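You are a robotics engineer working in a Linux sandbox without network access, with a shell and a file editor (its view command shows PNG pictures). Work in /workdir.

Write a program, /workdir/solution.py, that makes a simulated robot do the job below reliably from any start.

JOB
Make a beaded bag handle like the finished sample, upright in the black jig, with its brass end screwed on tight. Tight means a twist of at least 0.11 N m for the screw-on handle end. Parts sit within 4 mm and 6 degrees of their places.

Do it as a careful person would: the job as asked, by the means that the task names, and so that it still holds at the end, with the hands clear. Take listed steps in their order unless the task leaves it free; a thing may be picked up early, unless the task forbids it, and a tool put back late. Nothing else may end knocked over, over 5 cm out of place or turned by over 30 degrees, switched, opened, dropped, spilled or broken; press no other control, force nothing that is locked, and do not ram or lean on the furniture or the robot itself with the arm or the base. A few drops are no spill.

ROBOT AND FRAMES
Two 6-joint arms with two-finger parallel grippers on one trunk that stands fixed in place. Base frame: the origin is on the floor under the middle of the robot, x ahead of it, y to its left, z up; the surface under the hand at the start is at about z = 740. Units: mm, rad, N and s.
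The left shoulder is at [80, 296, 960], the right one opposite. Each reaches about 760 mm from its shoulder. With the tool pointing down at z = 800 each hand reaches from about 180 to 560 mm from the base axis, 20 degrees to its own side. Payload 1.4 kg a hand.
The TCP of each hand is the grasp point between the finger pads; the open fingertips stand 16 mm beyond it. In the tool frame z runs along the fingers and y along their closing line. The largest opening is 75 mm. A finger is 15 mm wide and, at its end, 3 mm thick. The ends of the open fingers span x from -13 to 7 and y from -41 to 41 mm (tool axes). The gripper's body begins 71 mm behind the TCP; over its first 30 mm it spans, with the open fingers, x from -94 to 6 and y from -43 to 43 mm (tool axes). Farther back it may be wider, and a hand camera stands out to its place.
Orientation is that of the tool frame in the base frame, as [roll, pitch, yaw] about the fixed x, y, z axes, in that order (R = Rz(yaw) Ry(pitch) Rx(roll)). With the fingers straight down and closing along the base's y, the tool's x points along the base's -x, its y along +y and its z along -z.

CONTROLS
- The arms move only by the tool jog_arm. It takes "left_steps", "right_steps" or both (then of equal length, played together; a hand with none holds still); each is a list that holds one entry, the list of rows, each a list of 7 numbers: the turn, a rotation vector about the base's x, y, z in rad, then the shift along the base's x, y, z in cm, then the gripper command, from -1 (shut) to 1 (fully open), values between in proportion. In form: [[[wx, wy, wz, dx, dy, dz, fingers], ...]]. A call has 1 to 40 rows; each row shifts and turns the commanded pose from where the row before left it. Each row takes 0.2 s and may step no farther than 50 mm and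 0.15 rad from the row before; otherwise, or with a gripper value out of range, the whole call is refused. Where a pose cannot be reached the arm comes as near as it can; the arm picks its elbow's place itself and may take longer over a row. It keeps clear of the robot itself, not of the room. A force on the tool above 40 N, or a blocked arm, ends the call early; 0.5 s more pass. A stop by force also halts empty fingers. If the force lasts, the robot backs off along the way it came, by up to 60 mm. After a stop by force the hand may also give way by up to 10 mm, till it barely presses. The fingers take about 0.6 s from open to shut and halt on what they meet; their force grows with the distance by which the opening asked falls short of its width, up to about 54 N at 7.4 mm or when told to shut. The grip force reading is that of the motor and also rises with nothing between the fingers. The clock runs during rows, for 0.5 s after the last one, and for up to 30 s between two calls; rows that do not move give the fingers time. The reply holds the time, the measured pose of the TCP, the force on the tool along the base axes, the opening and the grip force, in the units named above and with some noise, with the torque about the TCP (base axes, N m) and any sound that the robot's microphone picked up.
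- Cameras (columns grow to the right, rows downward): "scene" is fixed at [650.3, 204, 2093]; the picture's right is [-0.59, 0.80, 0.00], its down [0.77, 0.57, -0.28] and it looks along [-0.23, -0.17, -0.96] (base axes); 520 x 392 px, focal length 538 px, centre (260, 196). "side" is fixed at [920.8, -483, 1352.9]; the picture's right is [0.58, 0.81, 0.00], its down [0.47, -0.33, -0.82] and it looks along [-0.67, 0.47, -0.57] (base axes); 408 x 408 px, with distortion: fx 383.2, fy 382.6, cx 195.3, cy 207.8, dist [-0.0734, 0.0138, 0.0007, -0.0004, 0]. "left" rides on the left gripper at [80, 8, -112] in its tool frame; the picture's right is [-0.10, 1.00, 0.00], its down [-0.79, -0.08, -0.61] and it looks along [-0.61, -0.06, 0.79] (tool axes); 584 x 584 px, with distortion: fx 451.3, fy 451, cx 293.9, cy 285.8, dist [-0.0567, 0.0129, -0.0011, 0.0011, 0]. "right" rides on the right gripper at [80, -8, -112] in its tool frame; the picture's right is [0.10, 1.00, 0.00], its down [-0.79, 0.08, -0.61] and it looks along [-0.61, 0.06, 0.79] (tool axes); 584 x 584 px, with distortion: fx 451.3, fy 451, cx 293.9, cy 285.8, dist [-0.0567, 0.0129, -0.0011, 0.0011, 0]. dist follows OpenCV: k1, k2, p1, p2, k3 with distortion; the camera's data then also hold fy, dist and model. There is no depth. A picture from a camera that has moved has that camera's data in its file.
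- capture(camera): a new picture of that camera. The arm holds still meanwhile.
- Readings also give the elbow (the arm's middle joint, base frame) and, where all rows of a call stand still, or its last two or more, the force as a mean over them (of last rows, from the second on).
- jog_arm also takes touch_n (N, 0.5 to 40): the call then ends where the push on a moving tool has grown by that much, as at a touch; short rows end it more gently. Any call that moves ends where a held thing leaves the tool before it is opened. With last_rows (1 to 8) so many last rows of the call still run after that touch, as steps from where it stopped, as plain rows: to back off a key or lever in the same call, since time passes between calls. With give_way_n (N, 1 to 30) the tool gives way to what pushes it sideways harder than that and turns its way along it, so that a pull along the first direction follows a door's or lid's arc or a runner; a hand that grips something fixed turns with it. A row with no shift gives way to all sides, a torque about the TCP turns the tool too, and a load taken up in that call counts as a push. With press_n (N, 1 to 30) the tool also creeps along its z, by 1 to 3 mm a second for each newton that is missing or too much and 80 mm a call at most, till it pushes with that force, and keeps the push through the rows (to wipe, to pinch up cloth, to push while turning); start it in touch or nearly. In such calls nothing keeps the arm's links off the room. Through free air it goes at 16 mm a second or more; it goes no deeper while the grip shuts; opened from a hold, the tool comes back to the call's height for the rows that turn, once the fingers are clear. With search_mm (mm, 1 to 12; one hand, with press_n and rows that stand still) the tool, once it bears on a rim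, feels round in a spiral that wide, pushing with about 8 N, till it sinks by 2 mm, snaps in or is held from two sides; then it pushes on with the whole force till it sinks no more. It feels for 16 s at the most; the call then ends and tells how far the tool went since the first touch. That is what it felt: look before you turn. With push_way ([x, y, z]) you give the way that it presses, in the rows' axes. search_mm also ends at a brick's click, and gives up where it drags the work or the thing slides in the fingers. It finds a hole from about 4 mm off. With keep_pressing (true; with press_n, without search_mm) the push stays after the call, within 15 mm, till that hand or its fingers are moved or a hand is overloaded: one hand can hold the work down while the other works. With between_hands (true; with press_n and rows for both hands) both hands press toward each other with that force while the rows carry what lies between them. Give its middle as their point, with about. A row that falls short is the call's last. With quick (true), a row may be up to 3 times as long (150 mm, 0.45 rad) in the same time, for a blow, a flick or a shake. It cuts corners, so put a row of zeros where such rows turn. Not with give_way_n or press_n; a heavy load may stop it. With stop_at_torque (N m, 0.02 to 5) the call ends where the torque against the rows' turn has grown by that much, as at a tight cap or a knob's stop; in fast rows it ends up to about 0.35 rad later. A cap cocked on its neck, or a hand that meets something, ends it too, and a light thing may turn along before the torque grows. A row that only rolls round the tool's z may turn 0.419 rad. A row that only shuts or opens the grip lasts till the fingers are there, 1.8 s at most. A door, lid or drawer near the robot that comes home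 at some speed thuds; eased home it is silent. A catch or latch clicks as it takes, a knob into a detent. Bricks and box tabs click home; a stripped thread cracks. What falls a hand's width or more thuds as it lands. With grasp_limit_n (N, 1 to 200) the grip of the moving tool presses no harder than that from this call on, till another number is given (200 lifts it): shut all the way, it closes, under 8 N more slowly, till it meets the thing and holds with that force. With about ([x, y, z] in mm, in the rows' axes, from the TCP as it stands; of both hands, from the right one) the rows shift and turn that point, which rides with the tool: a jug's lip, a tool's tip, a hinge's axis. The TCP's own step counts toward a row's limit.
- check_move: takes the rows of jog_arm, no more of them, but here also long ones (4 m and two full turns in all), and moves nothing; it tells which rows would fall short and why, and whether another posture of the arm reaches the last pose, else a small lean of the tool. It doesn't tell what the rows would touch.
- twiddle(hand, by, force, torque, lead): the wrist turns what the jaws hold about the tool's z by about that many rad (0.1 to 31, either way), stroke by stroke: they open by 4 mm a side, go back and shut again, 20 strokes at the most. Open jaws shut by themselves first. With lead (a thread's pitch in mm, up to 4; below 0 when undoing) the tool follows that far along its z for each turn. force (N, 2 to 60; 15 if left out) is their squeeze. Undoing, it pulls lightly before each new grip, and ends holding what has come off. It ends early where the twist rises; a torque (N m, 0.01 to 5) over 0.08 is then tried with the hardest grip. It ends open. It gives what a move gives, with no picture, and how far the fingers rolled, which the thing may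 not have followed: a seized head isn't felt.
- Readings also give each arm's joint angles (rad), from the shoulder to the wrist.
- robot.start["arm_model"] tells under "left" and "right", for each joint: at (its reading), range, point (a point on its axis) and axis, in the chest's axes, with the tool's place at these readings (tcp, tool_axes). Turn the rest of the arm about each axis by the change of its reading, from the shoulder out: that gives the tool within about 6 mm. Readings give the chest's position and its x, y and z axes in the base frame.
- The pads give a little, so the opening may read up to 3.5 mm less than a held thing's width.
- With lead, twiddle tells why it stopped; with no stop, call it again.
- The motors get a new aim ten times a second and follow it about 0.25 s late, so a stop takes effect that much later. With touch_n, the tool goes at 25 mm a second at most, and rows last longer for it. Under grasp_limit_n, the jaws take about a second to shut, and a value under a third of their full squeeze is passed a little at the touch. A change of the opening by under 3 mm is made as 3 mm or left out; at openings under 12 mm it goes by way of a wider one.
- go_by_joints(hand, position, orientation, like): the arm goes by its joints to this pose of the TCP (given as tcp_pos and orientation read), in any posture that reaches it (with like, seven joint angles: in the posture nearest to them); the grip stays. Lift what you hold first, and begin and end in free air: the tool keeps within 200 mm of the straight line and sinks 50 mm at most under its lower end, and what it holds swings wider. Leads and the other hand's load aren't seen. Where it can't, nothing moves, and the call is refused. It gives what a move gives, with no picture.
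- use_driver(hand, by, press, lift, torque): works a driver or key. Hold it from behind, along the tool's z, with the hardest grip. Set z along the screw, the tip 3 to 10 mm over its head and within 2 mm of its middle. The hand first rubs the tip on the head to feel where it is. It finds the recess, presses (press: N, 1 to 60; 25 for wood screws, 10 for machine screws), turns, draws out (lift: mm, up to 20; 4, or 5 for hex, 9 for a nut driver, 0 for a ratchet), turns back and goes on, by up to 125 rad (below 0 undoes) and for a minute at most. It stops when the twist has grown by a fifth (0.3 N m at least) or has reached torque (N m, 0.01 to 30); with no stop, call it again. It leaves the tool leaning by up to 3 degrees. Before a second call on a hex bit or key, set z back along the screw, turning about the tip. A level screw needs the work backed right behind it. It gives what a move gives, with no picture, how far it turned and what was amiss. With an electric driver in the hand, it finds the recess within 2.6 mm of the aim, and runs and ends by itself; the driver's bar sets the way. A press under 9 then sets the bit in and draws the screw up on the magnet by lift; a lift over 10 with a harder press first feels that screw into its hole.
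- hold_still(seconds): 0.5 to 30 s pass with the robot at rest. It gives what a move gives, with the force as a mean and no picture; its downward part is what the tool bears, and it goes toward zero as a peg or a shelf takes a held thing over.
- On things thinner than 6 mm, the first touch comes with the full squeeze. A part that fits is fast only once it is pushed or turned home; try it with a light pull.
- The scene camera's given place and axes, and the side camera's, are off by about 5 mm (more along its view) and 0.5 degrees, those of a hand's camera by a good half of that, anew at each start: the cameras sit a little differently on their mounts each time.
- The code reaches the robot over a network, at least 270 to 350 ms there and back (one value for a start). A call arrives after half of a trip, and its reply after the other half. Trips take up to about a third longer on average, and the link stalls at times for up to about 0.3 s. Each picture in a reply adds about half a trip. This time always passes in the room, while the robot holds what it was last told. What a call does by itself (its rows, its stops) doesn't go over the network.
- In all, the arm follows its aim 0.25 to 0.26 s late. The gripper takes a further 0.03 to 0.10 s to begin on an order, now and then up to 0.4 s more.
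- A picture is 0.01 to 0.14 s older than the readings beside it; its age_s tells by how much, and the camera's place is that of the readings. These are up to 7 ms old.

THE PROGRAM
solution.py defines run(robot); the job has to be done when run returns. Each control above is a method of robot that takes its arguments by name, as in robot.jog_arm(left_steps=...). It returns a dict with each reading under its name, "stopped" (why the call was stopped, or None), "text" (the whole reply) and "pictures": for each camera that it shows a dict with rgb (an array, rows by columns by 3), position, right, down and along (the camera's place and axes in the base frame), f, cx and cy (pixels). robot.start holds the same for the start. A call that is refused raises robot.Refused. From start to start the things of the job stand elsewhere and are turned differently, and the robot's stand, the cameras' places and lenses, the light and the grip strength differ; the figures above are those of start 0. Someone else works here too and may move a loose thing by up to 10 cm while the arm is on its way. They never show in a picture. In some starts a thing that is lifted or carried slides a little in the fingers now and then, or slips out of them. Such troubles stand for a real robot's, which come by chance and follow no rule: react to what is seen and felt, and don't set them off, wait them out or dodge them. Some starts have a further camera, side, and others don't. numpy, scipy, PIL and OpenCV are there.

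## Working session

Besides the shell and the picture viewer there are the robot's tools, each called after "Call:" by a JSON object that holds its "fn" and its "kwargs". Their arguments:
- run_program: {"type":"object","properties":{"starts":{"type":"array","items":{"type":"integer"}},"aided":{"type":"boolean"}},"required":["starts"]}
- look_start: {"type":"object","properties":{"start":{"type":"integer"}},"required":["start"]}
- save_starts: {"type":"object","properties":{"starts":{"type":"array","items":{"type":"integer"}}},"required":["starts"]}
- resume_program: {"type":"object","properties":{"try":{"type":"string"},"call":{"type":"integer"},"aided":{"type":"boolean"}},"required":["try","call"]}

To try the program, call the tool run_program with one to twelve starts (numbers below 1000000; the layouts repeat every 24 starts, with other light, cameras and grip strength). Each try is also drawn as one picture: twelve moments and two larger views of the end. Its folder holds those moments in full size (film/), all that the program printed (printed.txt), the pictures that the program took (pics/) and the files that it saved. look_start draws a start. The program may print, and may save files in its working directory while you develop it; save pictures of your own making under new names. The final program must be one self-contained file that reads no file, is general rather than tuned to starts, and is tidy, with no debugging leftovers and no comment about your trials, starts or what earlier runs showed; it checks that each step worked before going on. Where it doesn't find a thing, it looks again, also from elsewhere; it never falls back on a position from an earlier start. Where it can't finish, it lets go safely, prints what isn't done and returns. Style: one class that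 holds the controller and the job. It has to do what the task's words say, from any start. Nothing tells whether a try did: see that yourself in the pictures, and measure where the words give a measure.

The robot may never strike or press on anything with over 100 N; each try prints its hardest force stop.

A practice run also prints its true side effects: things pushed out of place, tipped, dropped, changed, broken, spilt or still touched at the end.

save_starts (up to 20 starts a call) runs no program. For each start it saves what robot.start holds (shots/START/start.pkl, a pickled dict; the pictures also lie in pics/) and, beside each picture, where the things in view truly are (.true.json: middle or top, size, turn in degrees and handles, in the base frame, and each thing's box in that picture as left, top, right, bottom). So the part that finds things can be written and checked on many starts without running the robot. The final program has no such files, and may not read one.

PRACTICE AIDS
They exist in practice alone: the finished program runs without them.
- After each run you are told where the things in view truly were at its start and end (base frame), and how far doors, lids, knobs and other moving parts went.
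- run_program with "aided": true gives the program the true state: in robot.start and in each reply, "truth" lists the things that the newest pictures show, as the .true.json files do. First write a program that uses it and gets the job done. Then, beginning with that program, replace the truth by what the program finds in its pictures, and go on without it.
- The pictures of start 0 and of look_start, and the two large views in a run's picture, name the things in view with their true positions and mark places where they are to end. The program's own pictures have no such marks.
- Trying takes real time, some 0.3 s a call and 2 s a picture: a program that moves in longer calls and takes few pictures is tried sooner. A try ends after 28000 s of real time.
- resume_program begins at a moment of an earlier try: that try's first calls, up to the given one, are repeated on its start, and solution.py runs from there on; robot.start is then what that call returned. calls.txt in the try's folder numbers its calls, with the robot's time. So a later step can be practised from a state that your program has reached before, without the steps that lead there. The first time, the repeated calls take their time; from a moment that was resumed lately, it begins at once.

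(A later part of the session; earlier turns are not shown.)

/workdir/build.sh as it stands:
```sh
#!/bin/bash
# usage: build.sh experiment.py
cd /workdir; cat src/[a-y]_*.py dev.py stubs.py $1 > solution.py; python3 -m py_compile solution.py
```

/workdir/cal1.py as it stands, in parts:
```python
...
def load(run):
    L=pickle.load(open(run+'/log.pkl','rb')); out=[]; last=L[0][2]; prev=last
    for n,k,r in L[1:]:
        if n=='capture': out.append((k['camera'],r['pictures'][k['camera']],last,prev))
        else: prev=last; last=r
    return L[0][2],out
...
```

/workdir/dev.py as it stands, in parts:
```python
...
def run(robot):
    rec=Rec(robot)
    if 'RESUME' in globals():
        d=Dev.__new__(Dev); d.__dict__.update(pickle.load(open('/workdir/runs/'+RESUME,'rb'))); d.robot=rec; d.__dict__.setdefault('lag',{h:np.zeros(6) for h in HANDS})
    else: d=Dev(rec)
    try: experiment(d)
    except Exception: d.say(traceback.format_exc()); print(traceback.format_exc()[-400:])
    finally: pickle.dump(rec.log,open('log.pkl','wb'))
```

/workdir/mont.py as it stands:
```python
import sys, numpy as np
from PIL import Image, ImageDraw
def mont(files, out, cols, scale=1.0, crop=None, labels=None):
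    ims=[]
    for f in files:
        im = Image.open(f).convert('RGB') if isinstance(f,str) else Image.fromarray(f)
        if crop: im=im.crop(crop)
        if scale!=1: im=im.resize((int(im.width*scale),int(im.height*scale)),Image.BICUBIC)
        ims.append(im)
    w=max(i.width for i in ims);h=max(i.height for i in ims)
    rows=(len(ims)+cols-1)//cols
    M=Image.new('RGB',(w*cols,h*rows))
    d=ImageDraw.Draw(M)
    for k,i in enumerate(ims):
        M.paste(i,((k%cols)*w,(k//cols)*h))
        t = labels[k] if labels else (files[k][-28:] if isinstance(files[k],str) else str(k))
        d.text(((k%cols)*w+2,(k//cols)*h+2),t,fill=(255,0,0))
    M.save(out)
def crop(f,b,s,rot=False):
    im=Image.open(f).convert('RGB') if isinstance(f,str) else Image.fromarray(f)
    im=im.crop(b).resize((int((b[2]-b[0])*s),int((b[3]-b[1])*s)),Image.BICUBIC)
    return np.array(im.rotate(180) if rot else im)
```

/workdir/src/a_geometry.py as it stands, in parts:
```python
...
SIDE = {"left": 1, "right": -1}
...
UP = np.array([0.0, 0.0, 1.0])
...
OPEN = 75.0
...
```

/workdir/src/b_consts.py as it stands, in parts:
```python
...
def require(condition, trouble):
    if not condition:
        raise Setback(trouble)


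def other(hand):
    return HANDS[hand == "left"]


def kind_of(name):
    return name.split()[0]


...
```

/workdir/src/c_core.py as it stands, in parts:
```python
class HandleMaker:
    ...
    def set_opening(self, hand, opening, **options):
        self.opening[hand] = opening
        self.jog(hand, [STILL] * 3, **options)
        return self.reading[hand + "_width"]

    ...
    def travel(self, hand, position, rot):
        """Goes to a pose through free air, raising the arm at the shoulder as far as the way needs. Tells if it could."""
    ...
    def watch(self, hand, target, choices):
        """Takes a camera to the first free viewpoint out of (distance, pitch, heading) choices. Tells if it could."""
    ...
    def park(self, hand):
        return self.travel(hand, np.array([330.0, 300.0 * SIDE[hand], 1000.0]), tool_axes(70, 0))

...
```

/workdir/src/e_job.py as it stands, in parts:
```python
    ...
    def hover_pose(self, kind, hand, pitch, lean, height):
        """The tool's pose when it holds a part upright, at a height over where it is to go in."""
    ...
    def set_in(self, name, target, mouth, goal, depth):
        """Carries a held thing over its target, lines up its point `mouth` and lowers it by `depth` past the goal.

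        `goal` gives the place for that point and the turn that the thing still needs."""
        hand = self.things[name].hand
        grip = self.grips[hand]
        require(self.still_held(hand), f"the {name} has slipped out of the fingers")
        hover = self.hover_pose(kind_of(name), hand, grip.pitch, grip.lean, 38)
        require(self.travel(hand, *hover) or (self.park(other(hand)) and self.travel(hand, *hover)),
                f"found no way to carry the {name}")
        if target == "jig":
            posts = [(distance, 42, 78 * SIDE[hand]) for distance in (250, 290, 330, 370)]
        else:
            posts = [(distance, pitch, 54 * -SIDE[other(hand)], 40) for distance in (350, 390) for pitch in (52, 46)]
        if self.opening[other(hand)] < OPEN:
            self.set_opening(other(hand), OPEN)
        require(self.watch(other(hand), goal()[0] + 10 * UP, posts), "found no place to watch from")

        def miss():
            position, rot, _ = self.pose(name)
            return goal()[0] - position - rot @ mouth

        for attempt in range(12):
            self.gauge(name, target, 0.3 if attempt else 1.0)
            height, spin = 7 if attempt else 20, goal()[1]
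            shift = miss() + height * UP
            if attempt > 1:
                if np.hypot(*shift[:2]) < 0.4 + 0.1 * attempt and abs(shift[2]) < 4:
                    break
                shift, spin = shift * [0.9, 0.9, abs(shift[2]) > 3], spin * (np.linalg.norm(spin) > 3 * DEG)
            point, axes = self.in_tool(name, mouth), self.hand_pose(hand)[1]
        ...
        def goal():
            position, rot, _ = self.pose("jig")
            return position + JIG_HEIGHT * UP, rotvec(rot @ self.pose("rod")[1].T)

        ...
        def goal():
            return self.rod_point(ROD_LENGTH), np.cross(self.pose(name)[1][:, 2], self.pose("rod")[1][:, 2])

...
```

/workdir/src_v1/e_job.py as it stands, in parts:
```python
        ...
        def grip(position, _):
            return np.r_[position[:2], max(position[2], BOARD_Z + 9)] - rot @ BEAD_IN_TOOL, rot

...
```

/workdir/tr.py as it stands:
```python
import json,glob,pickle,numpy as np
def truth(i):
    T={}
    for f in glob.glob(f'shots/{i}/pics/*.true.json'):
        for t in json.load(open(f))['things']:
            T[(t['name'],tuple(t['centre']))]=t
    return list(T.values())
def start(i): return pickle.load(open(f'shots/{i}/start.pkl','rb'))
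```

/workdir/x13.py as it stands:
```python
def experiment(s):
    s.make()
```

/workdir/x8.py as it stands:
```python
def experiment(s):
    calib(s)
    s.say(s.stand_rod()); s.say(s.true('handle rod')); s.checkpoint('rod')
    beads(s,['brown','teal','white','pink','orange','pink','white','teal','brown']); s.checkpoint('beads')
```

```bash
cd /workdir && cat > dg.sh <<'E'
#!/bin/bash
# dg.sh RUN [from_call] [to_call] [pattern] : compact log
f=$(ls -d runs/$1*/dbg.txt | head -1)
awk -v a=${2:-0} -v b=${3:-99999} '{n=substr($1,2)+0; if($1 ~ /^\[/ && n>=a && n<=b) print}' $f | grep -E "${4:-.}" | sed -E 's/ +/ /g; s/\[ /[/g; s/([0-9]\.[0-9])[0-9]+/\1/g; s/, /,/g' | cut -c1-${5:-210}
E
chmod +x dg.sh; ./dg.sh 023 31 85 'jog|GAUGE|GRIP|FETCH|SETB|rod'
```

```text
[31] FETCH rod
[32] jog right n=13 [-177.5 -65.9 -0.0] -> [452.6 -253.9 899.3] pitch 89.9 head 35.3 F [3.9,0.1,0.6] T [-0.0,0.0,-0.0] w 75.0 0.0 
[33] track right rod 0.8 (0.8 n=281) px [0.9 0.3] pos [493.9 -289.2 766.3] d [-0.3 0.3 0.7] z [16.5 54.8] yaw -156.0
[34] jog right n=12 [-6.6 63.4 1.9] -> [443.7 -192.6 903.2] pitch 89.7 head -14.8 F [-1.1,-0.7,0.1] T [0.0,-0.0,0.0] w 75.0 0.0 
[35] track right rod 0.8 (0.8 n=234) px [-0.2 -0.4] pos [493.7 -289.2 766.4] d [-0.1 0.0 0.0] z [16.6 54.8] yaw 172.0
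[35] GRIP rod right pitch 10 lean 0 cost -21 t 0.1
[36] jog right n=3 [0. 0. 0.] -> [444.4 -191.9 903.0] pitch 89.9 head -14.8 F [0.0,-0.7,-0.8] T [-0.0,0.0,-0.0] w 22.4 0.0 
[37] jog right n=17 [70. -23.3 -74.6] -> [516.0 -214.9 829.3 ] pitch 99.7 head 73.1 F [-1.2,0.0,0.6] T [-0.0,0.0,-0.0] w 22.4 0.0 
[38] track right rod 0.6 (0.6 n=290) px [3.4 -2.8] pos [493.5 -289.2 766.8] d [-0.2 -0.0 0.4] z [16.5 54.8] yaw -172.8
[39] jog right n=6 [-1.6 -0.8 -31.0] -> [515.8 -215.6 799.0] pitch 100.4 head 73.0 F [-0.4,0.0,0.6] T [0.0,0.0,-0.0] w 22.4 0.1 {'touch_n': 15} 
[40] track right rod 0.8 (0.8 n=297) px [-0.5 -0.5 ] pos [493.5 -289.2 766.9] d [0.0 -0.0 0.0] z [16.6 54.8] yaw -162.2
[41] jog right n=2 [0.3 0.3 -13.3] -> [515.6 -214.8 785.1] pitch 100.4 head 73.2 F [4.8,1.4,0.1] T [-0.0,0.0,0.0] w 22.4 0.1 {'touch_n': 15} 
[42] track right rod 0.7 (0.7 n=290) px [-0.2 2.4] pos [493.5 -289.1 767.0] d [-0.0 0.1 0.1] z [16.6 54.8] yaw -157.7
[43] jog right n=2 [0.4 0.1 -10.1] -> [515.9 -215.1 775.5] pitch 100.3 head 73.1 F [-0.3,-0.1,0.5] T [-0.0,-0.0,0.0] w 22.4 0.2 {'touch_n': 15} 
[44] jog right n=3 [0. 0. 0.] -> [516.0 -215.6 774.8] pitch 100.5 head 73.1 F [2.3,0.8,1.4] T [0.0,0.0,0.0] w 4.1 49.9 {'grasp_limit_n': 200} 
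[45] jog right n=7 [2.5 0.8 21.2] -> [515.6 -215.1 787.7] pitch 100.3 head 73.1 F [1.3,-0.2,-0.7] T [-0.0,0.0,0.0] w 4.1 50.2 
[46] jog right n=6 [-0.6 -0.2 49.3] -> [517.5 -214.2 839.4] pitch 100.2 head 73.1 F [-1.0,0.0,-1.1] T [0.0,0.0,0.0] w 4.1 49.8 
[47] jog right n=35 [26.2 213.9 47.7] -> [538.3 -2.4 883.4] pitch 11.0 head 0.4 F [0.7,-0.3,0.1] T [0.0,0.0,0.0] w 4.1 49.7 
[48] jog left n=17 [144.2 -112.9 -93.8] -> [511.4 133.2 866.8] pitch 42.5 head -77.7 F [-0.9,-0.4,0.3] T [0.0,0.0,0.0] w 75.0 0.1 
[49] track right rod 0.9 (0.8 n=205) px [0.6 -3.4] pos [544.3 -3.2 804.6] d [-0.8 0.0 -0.5] z [1.4 0.5] yaw 5.1
[50] track left rod 0.8 (0.8 n=168) px [2.1 -1.8] pos [544.7 -1.0 805.4 ] d [0.5 1.9 0.1] z [0.3 0.2] yaw 10.5
[50] GAUGE rod est [-4.4 -0.2 911.8] tilt 1 true [-4. -2. 911.] tilt 1 in tool [0. -0.2 -0.2]
[51] jog right n=6 [5.7 2.1 -8.4] -> [544.7 0.9 875.6] pitch 10.3 head -9.9 F [-0.4,-1.8,-1.3] T [-0.0,0.0,0.0] w 4.1 49.6 
[52] track right rod 0.8 (0.8 n=206) px [0.1 -0.4] pos [552.1 -1.1 798.2 ] d [-0.3 0.0 -0.0] z [0.1 0.4] yaw -1.3
[53] track left rod 0.9 (0.9 n=188) px [1.5 -0.5] pos [552.7 -0.4 798.4] d [0.6 0.6 0.0] z [-0.3 0.4] yaw 1.0
[53] GAUGE rod est [1.6 0.3 905.5] tilt 1 true [2. -2. 905.] tilt 1 in tool [-0.0 -0.0 -0. ]
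[54] jog right n=2 [-2.9 -0.0 -16.3] -> [543.0 1.7 860.5] pitch 10.3 head -9.8 F [0.4,0.3,-0.1] T [-0.0,0.0,0.0] w 4.1 49.8 
[55] track right rod 0.8 (0.8 n=205) px [0.1 -0.7] pos [550.5 -0.4 783.1] d [-0.6 0.1 -0.0] z [0.2 0.5] yaw -0.5
[56] track left rod 0.9 (0.9 n=205) px [0.9 0.1] pos [551.2 -0.4 783.4] d [0.6 -0.0 0.0] z [-0.2 0.6] yaw 0.9
[56] GAUGE rod est [0.4 0.6 890.5 ] tilt 1 true [1. -2. 890.] tilt 1 in tool [-0.0 -0.0 -0.0]
[57] jog right n=2 [-0.8 0.4 -0.4] -> [542.3 1.8 860.2] pitch 10.3 head -9.9 F [-0.2,-0.1,-0.4] T [-0.0,0.0,0.0] w 4.1 49.5 
[58] track right rod 0.8 (0.9 n=203) px [0. -0.4] pos [549.9 -0.4 782.9 ] d [-0.3 0.0 -0.0] z [0.1 0.6] yaw -0.5
[59] track left rod 0.9 (0.9 n=204) px [0.7 -0.1] pos [550.2 -0.1 783.0] d [0.4 0.1 0.0] z [-0.2 0.6] yaw 0.9
[59] GAUGE rod est [-0.3 1.0 890. ] tilt 1 true [0. -2. 889.] tilt 1 in tool [-0.0 -0.0 0.0]
[60] jog right n=9 [0.9 0.8 -16.7] -> [542.9 1.6 851.4] pitch 9.4 head -10.9 F [-2.5,-0.9,2.8] T [-0.0,0.1,0.0] w 4.1 49.7 {'touch_n': 14} 
[61] track right rod 0.8 (0.8 n=200) px [-0.6 -1.5] pos [550.5 -0.2 774.2 ] d [-1.7 0.0 -0.0] z [0.1 0.2] yaw -1.3
[62] track left rod 0.8 (0.8 n=199) px [0.3 0.3] pos [550.5 -0.6 774.2] d [0.2 -0.3 0.0] z [-0.2 0.3] yaw 0.0
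[62] GAUGE rod est [-0.2 -0.1 881.3] tilt 0 true [0. -1. 881.] tilt 1 in tool [-0.0 -0.0 -0.2]
[63] jog right n=7 [-0.0 -0.0 -9.8] -> [542.0 2.6 836.8 ] pitch 9.6 head -10.7 F [0.2,-0.8,0.1] T [-0.0,-0.0,-0.0] w 4.1 49.9 {'touch_n': 14} 
[64] track right rod 0.8 (0.8 n=178) px [1.4 -0.1] pos [549.4 1. 759.5] d [-0.1 0.3 -0.0] z [0.1 0.0] yaw -0.9
[65] track left rod 0.9 (0.9 n=174) px [0.3 0.4] pos [549.6 0.4 759.6] d [0.3 -0.4 0.0] z [-0.0 0.1] yaw -0.1
[65] GAUGE rod est [-0.6 0.6 866.6 ] tilt 0 true [0. 0. 866.] tilt 0 in tool [-0.1 -0.1 -0.1 ]
[66] jog right n=7 [-0.1 -0.1 -10.7] -> [542.4 2.7 829.0] pitch 9.5 head -10.8 F [-2.3,-1.3,2.8] T [-0.0,0.1,0.0] w 4.1 50.0 {'touch_n': 12} 
[67] track right rod 0.8 (0.9 n=145) px [0.8 -1.2] pos [549.3 1.7 751.7] d [-0.9 0.3 -0.1 ] z [0.4 -0.5] yaw 0.4
[68] track left rod 0.8 (0.8 n=161) px [1.6 0.2 ] pos [550.4 1.8 752.4] d [1.0 0. 0.1] z [-0.2 -0.5] yaw -0.0
[68] GAUGE rod est [-0.2 0.7 859.5 ] tilt 1 true [0. 1. 859.] tilt 0 in tool [-0.1 -0.2 0.0]
[69] jog right n=3 [0. 0. 0.] -> [542.2 3.5 827.0] pitch 9.6 head -10.4 F [-0.4,-0.3,1.2] T [-0.0,0.0,0.0] w 29.9 0.0 
[70] jog right n=7 [-59.3 10.6 19.2] -> [483.3 12.1 841.9] pitch 9.7 head -10.4 F [-0.1,0.7,-0.6] T [0.0,0.0,0.0] w 29.9 0.0 
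[71] track right rod 0.8 (0.8 n=271) px [5.1 3.4] pos [549.9 0.3 752.3] d [-0.3 0.2 0.3] z [0.7 -0.2] yaw 0.0
[72] track left rod 0.8 (0.8 n=190) px [0.7 -0.1] pos [550.2 0.3 752.2] d [0.3 -0.0 -0.0] z [-0.0 -0.1 ] yaw -0.0
[72] CHECKPOINT rod call 72
[72] FETCH brown
[74] jog left n=44 [-163.6 73.2 21.6] -> [352.0 202.0 895.3] pitch 89.6 head 13.6 F [-1.1,0.5,1.2] T [0.0,-0.0,0.0] w 75.0 0.0 
[76] jog left n=12 [9.6 64.9 0.8] -> [357.3 266.6 894.8] pitch 90.0 head -36.0 F [-0.7,-0.6,-0.4] T [-0.0,-0.0,0.0] w 75.0 0.2 
[77] GRIP brown bead 1 left pitch 49 lean 0 cost -71 t 0.1
[78] jog left n=3 [0. 0. 0.] -> [357.7 266.7 894.7] pitch 89.9 head -35.8 F [0.1,-0.3,-0.1] T [-0.0,0.0,-0.0] w 38.9 0.1 
[79] jog left n=12 [56.7 -37.1 -60.8 ] -> [416.6 231.3 823. ] pitch 48.3 head -10.0 F [1.5,-0.2,-0.3] T [0.0,0.0,0.0] w 38.9 0.1 
[81] jog left n=6 [-1.3 0.0 -33.6] -> [414.5 230.7 792.0] pitch 47.9 head -9.4 F [-0.7,0.7,0.6] T [0.0,0.0,0.0] w 38.9 0.0 {'touch_n': 15} 
[83] jog left n=2 [1.8 0.5 -13.1] -> [415.9 229.3 779.1] pitch 47.6 head -9.8 F [-0.8,-0.7,1.3] T [-0.0,-0.0,-0.0] w 38.9 0.0 {'touch_n': 15} 
[85] jog left n=2 [0.1 -1.6 -11.1] -> [416.7 230.0 768.4 ] pitch 47.5 head -9.8 F [-0.6,0.8,1.1] T [-0.0,-0.0,-0.0] w 38.9 0.1 {'touch_n': 15} 
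```

```bash
cd /workdir && ./dg.sh 023 86 100 'jog|GAUGE|GRIP|FETCH|SETB|rod'; grep -n "posts\|watch" src_v1/*.py x8.py x9.py x10.py 2>/dev/null | head -20
```

```text
[86] jog left n=3 [0. 0. 0.] -> [416.9 229.9 768.3 ] pitch 47.5 head -9.9 F [0.2,0.2,0.4] T [0.0,-0.0,-0.0] w 19.6 29.4 {'grasp_limit_n': 30} 
[87] jog left n=7 [2.4 -0.5 17.5] -> [417.1 229.6 782.9 ] pitch 47.6 head -9.8 F [0.3,-0.4,-0.8] T [-0.0,-0.0,0.0] w 19.6 29.1 
[88] jog left n=6 [-0.0 1.6 50.5] -> [417.9 229.3 832.3] pitch 47.7 head -9.8 F [2.1,-1.2,-1.3] T [-0.0,-0.0,-0.0] w 19.6 29.3 
[89] jog left n=27 [123.3 -231. 187.3] -> [544.4 4.6 1020.8] pitch 49.0 head -31.5 F [-1.5,1.6,-0.5] T [-0.0,0.0,0.0] w 19.6 29.7 
[90] jog right n=3 [0. 0. 0.] -> [482.6 10.4 841.3 ] pitch 9.9 head -10.6 F [-0.2,-0.1,-0.6] T [0.0,0.0,-0.0] w 75.0 0.2 
[90] SETBACK found no place to watch from
[91] TRUTH setback handle rod [550,0,859] t0 y90; small round [546,4,1013] t2 y-121; drum bead [379,348,757] t0 y-99; round bead [473,167,760] t0 y-99; barrel bead [355,185,760] t0 y-99; large round [490,275,76
[92] jog left n=6 [1.0 2.3 29.7] -> [544.6 3.5 1046.8] pitch 49.3 head -31.7 F [-2.6,1.8,-2.2] T [-0.0,-0.0,0.0] w 19.6 29.6 
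[93] jog right n=3 [0. 0. 0.] -> [482.5 10.7 841.4] pitch 9.9 head -10.4 F [-0.3,-0.3,-1.2] T [-0.0,-0.0,0.0] w 75.0 0.0 
[93] FETCH brown
[94] jog left n=2 [-1.6 -1.6 -18.3 ] -> [546.5 3.8 1029.2] pitch 48.4 head -30.9 F [4.2,-2.3,2.4] T [0.0,0.0,-0.0] w 19.6 29.1 
[94] SETBACK found no place to watch from
[95] TRUTH setback handle rod [550,0,859] t0 y90; small round [547,4,1017] t2 y-120; drum bead [379,348,757] t0 y-99; round bead [473,167,760] t0 y-99; barrel bead [355,185,760] t0 y-99; large round [490,275,76
[96] jog left n=6 [-0.1 3.0 12.2 ] -> [543.8 6.1 1041.5] pitch 50.6 head -30.7 F [-3.5,0.9,-1.1] T [-0.0,0.0,-0.0] w 19.6 29.4 
[97] jog right n=3 [0. 0. 0.] -> [482.6 10.8 841.7] pitch 9.9 head -10.5 F [0.7,-0.5,-1.6] T [0.0,-0.0,-0.0] w 75.0 0.1 
[97] FETCH brown
[98] jog left n=2 [-1.3 -5.2 -12.4 ] -> [544.2 2.8 1028.7] pitch 48.6 head -31.5 F [5.3,-3.3,1.8] T [0.0,0.0,0.0] w 19.6 29.0 
[98] SETBACK found no place to watch from
[99] TRUTH setback handle rod [550,0,859] t0 y90; small round [546,3,1019] t1 y-121; drum bead [379,348,757] t0 y-99; round bead [473,167,760] t0 y-99; barrel bead [355,185,760] t0 y-99; large round [490,275,76
[100] jog left n=6 [1.6 1.9 22.5] -> [543.3 2.8 1048.6] pitch 49.7 head -31.8 F [-1.0,1.1,-1.6] T [-0.0,-0.0,0.0] w 19.6 29.9 
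src_v1/a_geometry.py:5:outlines to the pictures. While one hand works, the other one watches from the side.
src_v1/c_core.py:356:    def watch(self, hand, target, choices):
src_v1/e_job.py:98:        self.watch("left", jig + 45 * UP, [(distance, 42, -78) for distance in (250, 290, 330, 370)])
x9.py:10:        s.say(s.watch('right',c+20*UP,[(230,p,s.radial('right',c)+h) for p in (55,50,45)])); s.see('right','end')
x9.py:17:    s.say(s.watch('left',tip,[(370,p,h,40) for p in (52,47,42) for h in (-50,-40)]))
```

```bash
cd /workdir && python3 - <<'E'
p='src/e_job.py'; s=open(p).read()
old=s[s.index('        hover = self.hover_pose(kind_of(name), hand, grip.pitch, grip.lean, 38)'):s.index('        def miss():')]
new='''        if target == "jig":
            posts = [(distance, 42, 78 * SIDE[hand]) for distance in (250, 290, 330, 370)]
        else:
            posts = [(distance, pitch, 54 * SIDE[hand], 40) for distance in (350, 390) for pitch in (52, 46)]
        if self.opening[other(hand)] < OPEN:
            self.set_opening(other(hand), OPEN)
        self.watch(other(hand), goal()[0] + 10 * UP, posts)
        hover = self.hover_pose(kind_of(name), hand, grip.pitch, grip.lean, 38)
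        require(self.travel(hand, *hover) or (self.park(other(hand)) and self.travel(hand, *hover)),
                f"found no way to carry the {name}")
        require(self.watch(other(hand), goal()[0] + 10 * UP, posts), "found no place to watch from")

'''
s=s.replace(old,new); open(p,'w').write(s)
p='dev.py'; s=open(p).read()
s=s.replace("print(traceback.format_exc()[-400:])","print(traceback.format_exc().splitlines()[-1])")
open(p,'w').write(s)
E
./build.sh x13.py
```

```text
(no output)
```

Call:
{"fn": "run_program", "kwargs": {"starts": [25,26], "aided": true}}

```text
start 25: the program ran to its end; ended at 1192 s after 593 calls; force stops 0; side effects: none; picture: runs/024_start25/film.png
truly, at the start (base frame, mm): handle rod middle [524.0, -187.0, 766.0], turned 163.0 degrees; small round bead middle [422.0, 230.0, 759.0], turned -99.0 degrees; drum bead middle [379.0, 348.0, 757.0], turned -99.0 degrees; round bead middle [473.0, 167.0, 760.0], turned -99.0 degrees; barrel bead middle [355.0, 185.0, 760.0], turned -99.0 degrees; large round bead middle [490.0, 275.0, 763.0], turned -99.0 degrees; barrel bead middle [439.0, 339.0, 760.0], turned -99.0 degrees; round bead middle [371.0, 293.0, 760.0], turned -99.0 degrees; drum bead middle [414.0, 176.0, 757.0], turned -99.0 degrees; small round bead middle [498.0, 330.0, 759.0], turned -99.0 degrees; screw-on handle end middle [623.0, -90.0, 759.0], turned -123.0 degrees; bicone bead middle [430.0, 284.0, 760.0], turned -99.0 degrees; disc bead middle [363.0, 239.0, 755.0], turned -99.0 degrees; rod rest middle [525.0, -180.0, 755.0], turned -107.0 degrees; bead board middle [426.0, 257.0, 748.0], turned -99.0 degrees
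truly, at the end (base frame, mm): handle rod middle [550.0, -1.0, 859.0], turned 88.0 degrees; small round bead middle [550.0, -1.0, 793.0], turned -124.0 degrees; drum bead middle [550.0, -1.0, 930.0], turned -142.0 degrees; round bead middle [550.0, -1.0, 827.0], turned -112.0 degrees; barrel bead middle [550.0, -1.0, 847.0], turned -111.0 degrees; large round bead middle [550.0, -1.0, 870.0], turned -131.0 degrees; barrel bead middle [550.0, -1.0, 892.0], turned -144.0 degrees; round bead middle [550.0, -1.0, 912.0], turned -132.0 degrees; drum bead middle [550.0, -1.0, 809.0], turned -102.0 degrees; small round bead middle [550.0, -1.0, 946.0], turned -132.0 degrees; screw-on handle end middle [550.0, -1.0, 975.0], turned -174.0 degrees; disc bead middle [363.0, 239.0, 755.0], turned -99.0 degrees; bicone bead middle [430.0, 284.0, 760.0], turned -99.0 degrees; bead board middle [426.0, 257.0, 748.0], turned -99.0 degrees; rod rest middle [525.0, -180.0, 755.0], turned -107.0 degrees
tight with 0.24 N m

start 26: the program ran to its end; ended at 1189 s after 610 calls; force stops 0; side effects: none; picture: runs/024_start26/film.png
truly, at the start (base frame, mm): handle rod middle [504.0, -323.0, 766.0], turned 172.0 degrees; small round bead middle [539.0, 170.0, 759.0], turned -82.0 degrees; drum bead middle [464.0, 270.0, 757.0], turned -82.0 degrees; round bead middle [606.0, 124.0, 760.0], turned -82.0 degrees; barrel bead middle [487.0, 107.0, 760.0], turned -82.0 degrees; large round bead middle [590.0, 233.0, 763.0], turned -82.0 degrees; barrel bead middle [523.0, 279.0, 760.0], turned -82.0 degrees; round bead middle [472.0, 216.0, 760.0], turned -82.0 degrees; drum bead middle [547.0, 115.0, 757.0], turned -82.0 degrees; small round bead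 middle [583.0, 287.0, 759.0], turned -82.0 degrees; screw-on handle end middle [534.0, -148.0, 759.0], turned -90.0 degrees; rod rest middle [504.0, -316.0, 755.0], turned -98.0 degrees; disc bead middle [479.0, 161.0, 755.0], turned -82.0 degrees; bicone bead middle [531.0, 224.0, 760.0], turned -82.0 degrees
truly, at the end (base frame, mm): handle rod middle [550.0, -1.0, 859.0], turned 88.0 degrees; small round bead middle [550.0, -1.0, 793.0], turned -103.0 degrees; drum bead middle [549.0, -1.0, 930.0], turned -114.0 degrees; round bead middle [550.0, 0.0, 827.0], turned -92.0 degrees; barrel bead middle [550.0, -1.0, 847.0], turned -104.0 degrees; large round bead middle [549.0, 0.0, 870.0], turned -104.0 degrees; barrel bead middle [549.0, -1.0, 892.0], turned -116.0 degrees; round bead middle [549.0, -1.0, 912.0], turned -105.0 degrees; drum bead middle [550.0, -1.0, 809.0], turned -98.0 degrees; small round bead middle [549.0, -1.0, 946.0], turned -112.0 degrees; screw-on handle end middle [550.0, -1.0, 975.0], turned -91.0 degrees; rod rest middle [505.0, -316.0, 755.0], turned -98.0 degrees; disc bead middle [479.0, 161.0, 755.0], turned -82.0 degrees; bicone bead middle [531.0, 224.0, 760.0], turned -82.0 degrees; bead board middle [535.0, 197.0, 748.0], turned -82.0 degrees
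tight with 0.23 N m
```

```bash
cd /workdir && cat > t3.py <<'E'
import pickle,sys,glob,numpy as np
for run in sys.argv[1:]:
  for f in sorted(glob.glob(f'runs/{run}*/log.pkl')):
    L=pickle.load(open(f,'rb')); out=[]; last=None
    for i,(n,k,r) in enumerate(L):
        for t in r.get('truth',[]) if n=='capture' else []:
            if t['name']=='screw-on handle end' and t['centre'][2]>900:
                cur=(t['centre'][2],t['yaw'])
                if cur!=last: out.append('%d:%s/%d'%(i,cur[0],cur[1]))
                last=cur
    print(f,' '.join(out))
E
python3 t3.py 024; for s in 25 26; do ./dg.sh 024_start$s 0 999 'GRIP end|SETB'; ./dg.sh 024_start$s 570 999 'jog.*(stop_at|n=2 )' | tail -5; done; cat shots/0/pics/000_side.true.json | python3 -c "
import json,sys
for t in json.load(sys.stdin)['things']:
    if 'sample' in t['name'] or 'end' in t['name']: print(t)"
```

```text
runs/024_start25/log.pkl 411:1023.0/-134 414:1005.0/-133 417:995.0/-133 420:993.0/-133 423:992.0/-133 426:995.0/-134 429:994.0/-134 432:993.0/-134 435:979.0/-133 440:979.0/168 450:979.0/77 456:979.0/-12 463:979.0/-102 469:979.0/168 475:978.0/79 482:978.0/-13 488:978.0/-102 494:978.0/168 500:978.0/79 506:977.0/-12 512:977.0/-102 518:977.0/168 524:977.0/78 530:977.0/-12 536:976.0/-100 543:976.0/168 549:976.0/79 555:976.0/-12 561:976.0/-100 567:975.0/168 573:975.0/79 579:975.0/-12 585:975.0/-101
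runs/024_start26/log.pkl 443:1021.0/-44 446:1001.0/-44 449:995.0/-44 452:980.0/-44 457:979.0/-103 464:979.0/168 470:979.0/78 476:979.0/-12 482:979.0/-101 488:978.0/168 495:978.0/79 501:978.0/-12 507:978.0/-101 514:978.0/168 520:977.0/79 526:977.0/-12 532:977.0/-101 538:977.0/168 544:977.0/80 550:976.0/-12 556:976.0/-102 562:976.0/168 569:976.0/79 575:976.0/-12 581:975.0/-102 587:975.0/168 594:975.0/80 601:975.0/-12
[396] GRIP end right pitch 46 lean 90 cost -46 t 0.0
[570] jog right n=24 [-3.6 8.8 -2.5 ] -> [542.4 -0.4 985.1] pitch 32.0 head -12.3 F [-1.6,-1.4,-0.3] T [0.0,0.0,0.0] w 23.1 38.6 {'stop_at_torque': 0.2} 
[576] jog right n=25 [-4.3 8.8 -2.4] -> [542.3 -0.7 987.1] pitch 31.9 head -12.5 F [-0.4,-1.4,0.1] T [0.0,0.1,0.0] w 3.2 41.1 {'stop_at_torque': 0.2} 
[582] jog right n=24 [-3.4 9.1 -2.4] -> [542.1 -0.8 985.8] pitch 32.2 head -11.9 F [-1.5,-0.9,0.1] T [0.0,0.1,0.0] w 23.1 37.3 {'stop_at_torque': 0.2} 
[588] jog right n=25 [-4.5 8.9 -2.5] -> [542. -0.5 985.6] pitch 31.8 head 8.4 F [0.3,0.6,1.1] T [-0.0,0.0,0.0] w 3.2 41.4 {'stop_at_torque': 0.2} stopped in row 19 (right hand): the torque grew by the amount as
[589] jog right n=2 [-0.2 1.2 -3.3] -> [541.0 0.7 985.3] pitch 31.8 head 5.4 F [-0.1,-1.3,-0.2] T [-0.0,-0.2,0.2] w 3.2 41.9 
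[70] SETBACK the rod went past its place
[428] GRIP end right pitch 46 lean 0 cost -56 t 0.0
[596] jog right n=2 [1.9 -0.4 0.9] -> [547.7 -9.7 987.0] pitch 31.8 head 79.7 F [-2.7,-0.7,0.3] T [0.0,0.0,-0.0] w 44.2 0.1 {'touch_n': 12} 
[598] jog right n=25 [-11.5 7.4 5.3 ] -> [541.3 -2.1 986.2 ] pitch 32.1 head -12.0 F [-0.8,-0.4,0.0] T [-0.0,0.0,0.0] w 3.1 53.4 {'stop_at_torque': 0.2} 
[603] jog right n=2 [1.5 0.6 -0.5] -> [547.8 -9.7 986.6] pitch 31.6 head 77.3 F [-2.3,-0.5,-0.7] T [0.0,-0.0,-0.0] w 44.5 0.1 {'touch_n': 12} 
[605] jog right n=24 [-10.8 6.9 4.7] -> [541.9 -2.0 986.1] pitch 31.7 head 1.0 F [4.5,4.6,0.9] T [-0.0,0.0,-0.0] w 23.0 35.9 {'stop_at_torque': 0.2} stopped in row 20 (right hand): the torque grew by the amount
[606] jog right n=2 [-0.4 1.3 -3.3] -> [541. 0.0 986.2] pitch 31.8 head -2.2 F [2.6,2.3,2.0] T [-0.0,-0.1,0.2] w 23.0 35.1 
{'name': 'screw-on handle end', 'centre': [587.0, -98.0, 759.0], 'size': [24.0, 18.0, 39.0], 'yaw': -88.0, 'tilt': 0, 'foot_top_z': [740.0, 779.0], 'box': [252, 300, 263, 319]}
```

View /workdir/runs/024_start25/film.png

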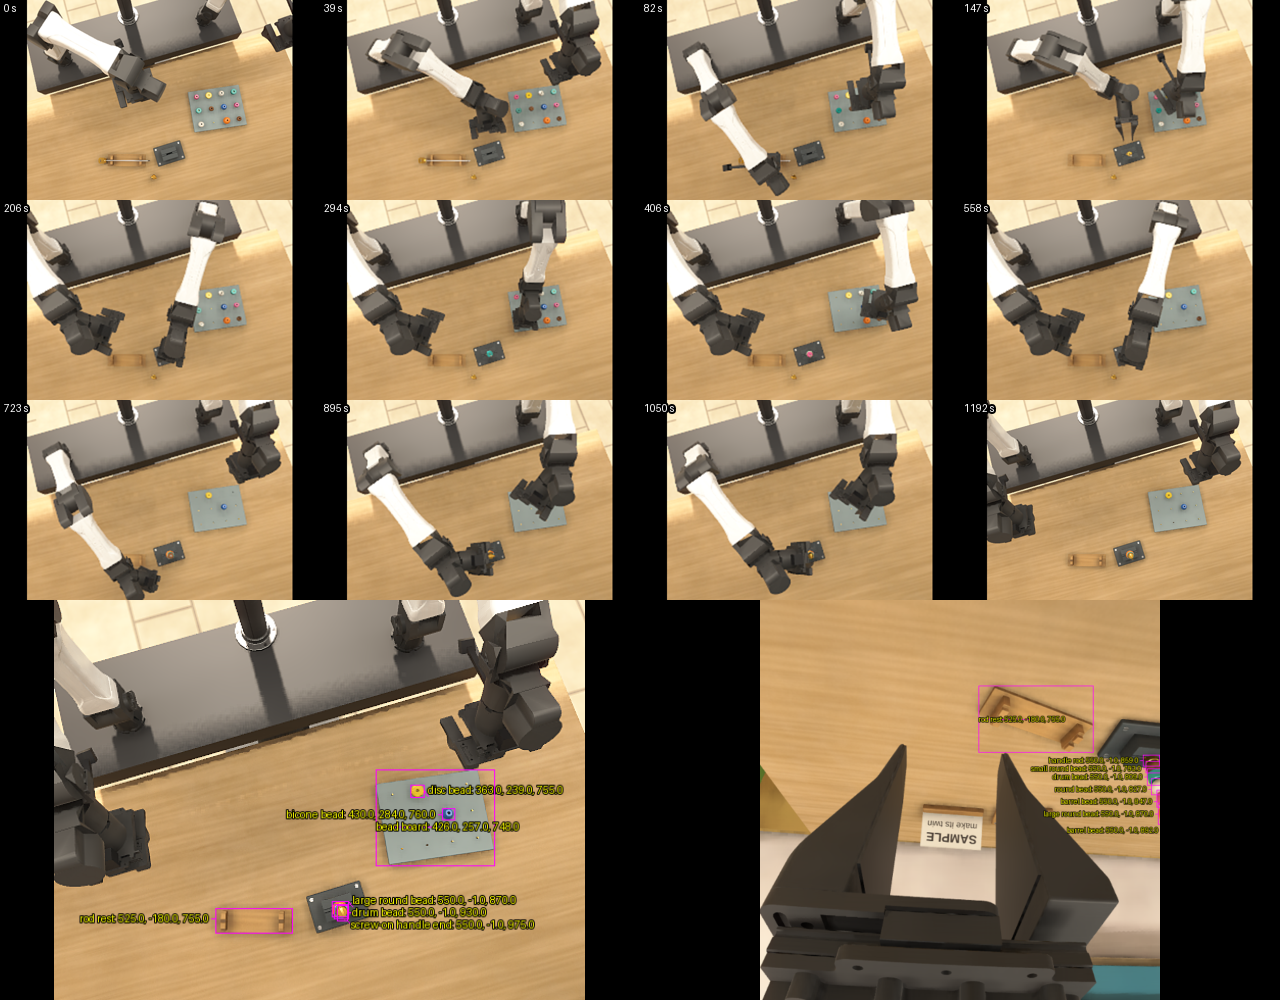

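```bash
cd /workdir; ./dg.sh 024_start26 47 80 'jog|GAUGE|GRIP|FETCH|SETB|track' 190; python3 - <<'E'
from tr import *
print([ (i,[int(t['yaw']) for t in truth(i) if 'screw-on' in t['name']]) for i in range(24)])
E
```

```text
[47] jog left n=17 [148.5 -153.8 -104.8] -> [520. 95.9 856.2] pitch 42.0 head -78.1 F [0.4,-0.4,0.5] T [0.0,0.0,-0.0] w 75.0 0.1 
[48] jog left n=17 [-188.0 213.6 145.2] -> [327.7 299.2 1000.9] pitch 70.1 head -0.0 F [-1.2,0.3,-1.9] T [-0.0,-0.0,-0.0] w 75.0 0.0 
[49] jog right n=36 [31.9 355.2 61.0] -> [540.3 -3.6 887.3] pitch 21.0 head -0.4 F [-0.6,-1.9,0.4] T [-0.0,-0.0,0.0] w 4.2 53.3 
[50] jog left n=17 [185.7 -176.2 -131. ] -> [515.1 133.2 870.6] pitch 42.2 head -78.0 F [-5.7,0.1,0.2] T [-0.0,-0.0,0.0] w 75.0 0.0 
[51] track right rod 0.9 (0.9 n=287) px [0.0 0.3] pos [545.1 -4.4 808.7] d [-1.0 -0.0 0.3] z [-0.0 0.6] yaw 9.1
[52] track left right fingers 0.4 (-1.0 n=92) px [-1.5 1.7] pos [540.2 -3.6 887.8] d [-0.1 -0.1 0.3] z [53.4 -0.7] yaw -178.4
[52] track left rod 0.9 (0.9 n=146) px [-0.4 -1.3] pos [544.5 -3.3 809.0] d [-0.4 1.1 0.0] z [0.0 0.6] yaw 9.8
[52] track left jig 0.9 (0.9 n=231) px [-0.1 1.1] pos [549.3 0.2 740. ] d [-0.0 -0.0 -0. ] z [-0. -0.] yaw -0.0
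[52] GAUGE rod est [-4.4 -1.9 915.7] tilt 1 true [-4. -3. 915.] tilt 1 in tool [1.0 0.1 -2.8 ]
[53] jog right n=6 [4.4 3.9 -12.3] -> [545.6 0.3 875.5] pitch 20.8 head -10.4 F [-1.0,-1.5,-0.5] T [0.0,0.0,0.0] w 4.2 52.9 
[54] track right rod 0.9 (0.9 n=287) px [-0.0 0.0] pos [550.4 -0.8 796.6] d [0.1 -0.0 -0.0] z [-0.3 0.3] yaw 0.1
[55] track left right fingers 0.4 (-1.0 n=140) px [2.1 0.8] pos [546.3 0.2 875.9] d [0.7 -0.0 0.4] z [52.6 -9.7] yaw 170.5
[55] track left rod 0.9 (0.9 n=176) px [0.6 -0.6] pos [551.4 -0.2 797.0] d [0.2 0.6 -0.0] z [-0.3 0.2 ] yaw 0.6
[55] track left jig 0.9 (0.9 n=233) px [0.9 0.2] pos [549.2 0.2 739.9] d [0.0 -0.0 -0. ] z [-0. -0.] yaw -0.0
[55] GAUGE rod est [1.2 0.0 904.0] tilt 0 true [2. -2. 903.] tilt 0 in tool [0.9 0.1 -2.4]
[56] jog right n=2 [-2.3 -0.1 -15.0] -> [544.3 2.7 863.1] pitch 20.7 head -10.2 F [-1.8,-0.7,0.8] T [0.0,0.0,-0.0] w 4.2 52.6 
[57] track right rod 0.9 (0.9 n=286) px [-0.0 -0.1] pos [549.4 1.8 784.3] d [-0.2 0.0 0.0] z [-0.2 0.1] yaw 0.7
[58] track left right fingers 0.4 (-1.0 n=163) px [-0.0 0.0] pos [544.3 2.7 863.1] d [0.0 -0.0 0.0] z [52.7 -9.6] yaw 170.4
[58] track left rod 0.9 (0.9 n=191) px [0.3 -0.0] pos [549.5 1.7 784.3] d [0.2 -0. -0.0] z [-0.3 0.1] yaw 0.6
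[58] track left jig 0.9 (0.9 n=226) px [-0.0 0.1] pos [549.3 0.2 739.9] d [-0. -0.0 -0. ] z [-0. -0.] yaw -0.0
[58] GAUGE rod est [-0.4 1.9 891.3] tilt 0 true [0. 1. 891.] tilt 0 in tool [0.9 0.1 -2.5]
[59] jog right n=2 [1.7 -1.9 7.4] -> [543.4 1.9 862.8] pitch 20.6 head -10.0 F [1.3,0.5,-1.9] T [0.0,0.0,0.0] w 4.2 53.3 
[60] track right rod 0.9 (0.9 n=286) px [-0. -0.0] pos [548.6 0.9 784.0] d [-0.1 0.0 0.0] z [-0.3 0.2] yaw 1.0
[61] track left right fingers 0.4 (-1.0 n=163) px [-0.5 -0.4] pos [543.1 2.0 862.5] d [-0.3 0.0 -0.2] z [52.7 -9.3] yaw 170.9
[61] track left rod 0.9 (0.9 n=193) px [0.2 -0.8] pos [548.2 1.9 783.5] d [-0. 0.9 -0.1] z [-0.3 0.2 ] yaw 0.9
[61] track left jig 0.9 (0.9 n=227) px [0.0 -0.0] pos [549.3 0.1 739.9] d [-0. -0. -0.] z [-0.0 -0. ] yaw -0.0
[61] GAUGE rod est [-1.8 2.1 890.5] tilt 0 true [-1. 0. 890.] tilt 0 in tool [0.9 0.1 -2.5]
[62] jog right n=2 [0.9 -1.6 -0.6 ] -> [542.7 2.3 861.7] pitch 20.7 head -9.9 F [0.3,0.2,-0.5] T [0.0,-0.0,-0.0] w 4.2 53.2 
[63] track right rod 0.9 (0.9 n=286) px [-0.0 0.1] pos [548.0 1.4 782.9] d [0.0 -0. 0.0] z [-0.4 0.2] yaw 1.0
[64] track left right fingers 0.5 (-1.0 n=164) px [0.5 0.1] pos [543.0 2.3 861.8] d [0.2 -0.0 0.1] z [52.7 -9.2] yaw 170.8
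[64] track left rod 0.9 (0.9 n=192) px [-0.0 -0.1] pos [548.2 1.5 783.0] d [-0.0 0.1 -0.0] z [-0.4 0.1] yaw 1.1
[64] track left jig 0.9 (0.9 n=227) px [0.1 0.0] pos [549.3 0.1 739.9] d [0. -0. 0.] z [-0.0 -0. ] yaw -0.1
[64] GAUGE rod est [-1.8 1.7 890.0] tilt 0 true [-2. 0. 889.] tilt 0 in tool [0.9 0.1 -2.5]
[65] jog right n=2 [0.9 -1.2 -0.2] -> [544.7 0.6 861.9] pitch 20.9 head -9.8 F [0.8,0.4,-2.1] T [0.0,0.0,-0.0] w 4.2 52.6 
[66] track right rod 0.9 (0.9 n=287) px [0.0 -0.0] pos [549.7 -0.3 783.1] d [-0.0 0.0 0.0] z [-0.2 0.1] yaw 1.1
[67] track left right fingers 0.4 (-1.0 n=165) px [-0.1 -0.5] pos [544.7 0.4 861.6] d [-0.0 -0.1 -0.3] z [52.7 -9.2] yaw 171.1
[67] track left rod 0.9 (0.9 n=191) px [-0.0 0.0] pos [549.6 -0.6 782.8 ] d [0.0 -0.0 0.0] z [-0.2 0.2] yaw 1.2
[67] track left jig 0.9 (0.9 n=227) px [0.1 0.0] pos [549.3 0.1 739.9] d [0. -0. 0.] z [-0.0 -0. ] yaw -0.1
[67] GAUGE rod est [-0.2 -0.3 889.7] tilt 0 true [0. -2. 889.] tilt 0 in tool [0.9 0.1 -2.7 ]
[68] jog right n=9 [-0.9 -0.8 -25.9] -> [544.9 -1.3 851.6] pitch 20.5 head -10.2 F [-4.1,0.0,3.9] T [-0.0,0.2,0.0] w 4.2 53.5 {'touch_n': 14} 
[69] track right rod 0.9 (0.9 n=254) px [-0.3 -0.3 ] pos [550.2 -2.8 772.9 ] d [-0.1 -0.0 -0.0] z [-0.4 0.5] yaw 0.5
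[70] track left right fingers 0.4 (-1.0 n=185) px [-0.2 1.0] pos [544.8 -1.2 852.2] d [-0.1 0.0 0.6 ] z [52.7 -9.6] yaw 171.1
[70] track left rod 0.9 (0.9 n=187) px [-0.2 0.0] pos [549.9 -2.7 773.5] d [-0.1 -0.0 0.0] z [-0.5 0.5] yaw 0.7
[70] track left jig 0.9 (0.9 n=227) px [0.0 -0.1] pos [549.3 0.1 739.9] d [0. -0. -0.] z [-0.0 -0. ] yaw -0.0
[70] GAUGE rod est [-0.4 -1.9 880.5] tilt 1 true [-1. -2. 881.] tilt 1 in tool [1.0 0.1 -2.8]
[70] SETBACK the rod went past its place
[72] jog left n=3 [0. 0. 0.] -> [516.1 132.8 870.1] pitch 42.2 head -77.9 F [-0.3,0.1,-0.3] T [0.0,-0.0,-0.0] w 75.0 0.0 
[73] jog right n=6 [1.4 1.0 38.8] -> [545.6 -1.2 875.2] pitch 21.0 head -9.9 F [0.6,0.1,-2.1] T [0.0,0.0,-0.0] w 4.2 53.2 
[73] FETCH rod
[74] jog right n=6 [-4.1 0.2 17.0] -> [541.4 1.6 892.8] pitch 20.1 head -0.5 F [1.2,0.8,-1.4] T [0.0,-0.0,0.0] w 4.2 53.4 
[75] track right rod 0.9 (0.9 n=286) px [0.4 0.3] pos [547.5 2.7 814.1] d [0.1 0.1 0.0] z [-1. -0.7] yaw 9.9
[76] track left right fingers 0.4 (-1.0 n=89) px [-0.1 -0.5] pos [541.4 1.5 892.5 ] d [-0.0 -0.1 -0.3] z [53.7 -0.2] yaw 178.0
[76] track left rod 0.9 (0.9 n=144) px [0.4 -0.5] pos [547.5 3.2 813.6] d [0.1 0.5 -0.1] z [-0.9 -0.7] yaw 10.3
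[76] track left jig 0.9 (0.9 n=232) px [0.2 -0.0] pos [549.3 0.1 739.9] d [0. -0. -0.] z [-0.0 -0. ] yaw -0.1
[76] GAUGE rod est [-3.6 1.5 920.6] tilt 1 true [-3. 1. 920.] tilt 1 in tool [0.8 0.1 -2.4]
[77] jog right n=6 [1.7 0.7 -24.7 ] -> [546.0 -3.3 873.8] pitch 21.0 head -10.8 F [-1.6,-1.2,0.5] T [0.0,0.0,0.0] w 4.2 52.9 
[78] track right rod 0.9 (0.9 n=286) px [0.0 -0.1] pos [550.7 -4.3 795.0] d [-0.1 0.0 -0.0] z [0.0 0.1] yaw -0.1
[79] track left right fingers 0.4 (-1.0 n=142) px [0.5 0.8] pos [546.3 -3.2 874.4 ] d [0.2 0.0 0.5] z [52.5 -10.1] yaw 170.0
[79] track left rod 0.9 (0.9 n=174) px [0.3 -0.5] pos [551.1 -3.6 795.4] d [0.0 0.6 -0.1] z [-0.0 0.1 ] yaw 0.0
[79] track left jig 0.9 (0.9 n=232) px [0.0 -0.0] pos [549.3 0.1 739.9] d [0. -0. 0.] z [-0.0 -0. ] yaw -0.1
[79] GAUGE rod est [1.6 -3.5 902.4] tilt 0 true [2. -6. 902.] tilt 0 in tool [0.9 0.1 -2.3]
[80] jog right n=2 [-1.4 4.4 -11.5] -> [543.8 0.4 862.0] pitch 21.2 head -11.0 F [-1.2,-1.3,0.1] T [0.0,0.0,0.0] w 4.2 53.0 
[(0, [-88]), (1, [-123]), (2, [-90]), (3, [-63]), (4, [-104]), (5, [-85]), (6, [-102]), (7, [-77]), (8, [-113]), (9, [-82]), (10, [-94]), (11, [-125]), (12, [-65]), (13, [-65]), (14, [-75]), (15, [-80]), (16, [-125]), (17, [-108]), (18, [-94]), (19, [-122]), (20, [-108]), (21, [-79]), (22, [-117]), (23, [-70])]
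```

```bash
cd /workdir && cat > t4.py <<'E'
import pickle,numpy as np
from mont import *
ims=[];lab=[]
for r in ('024_start25','024_start26'):
    L=pickle.load(open(f'runs/{r}/log.pkl','rb'))
    for i in (27,29,31):
        n,k,rr=L[i]
        if n=='capture': ims.append(rr['pictures'][k['camera']]['rgb'][::-1,::-1].copy()); lab.append(f'{r} {i}')
mont(ims,'v/a.png',3,0.85,labels=lab)
E
python3 t4.py
```

```text
(no output)
```

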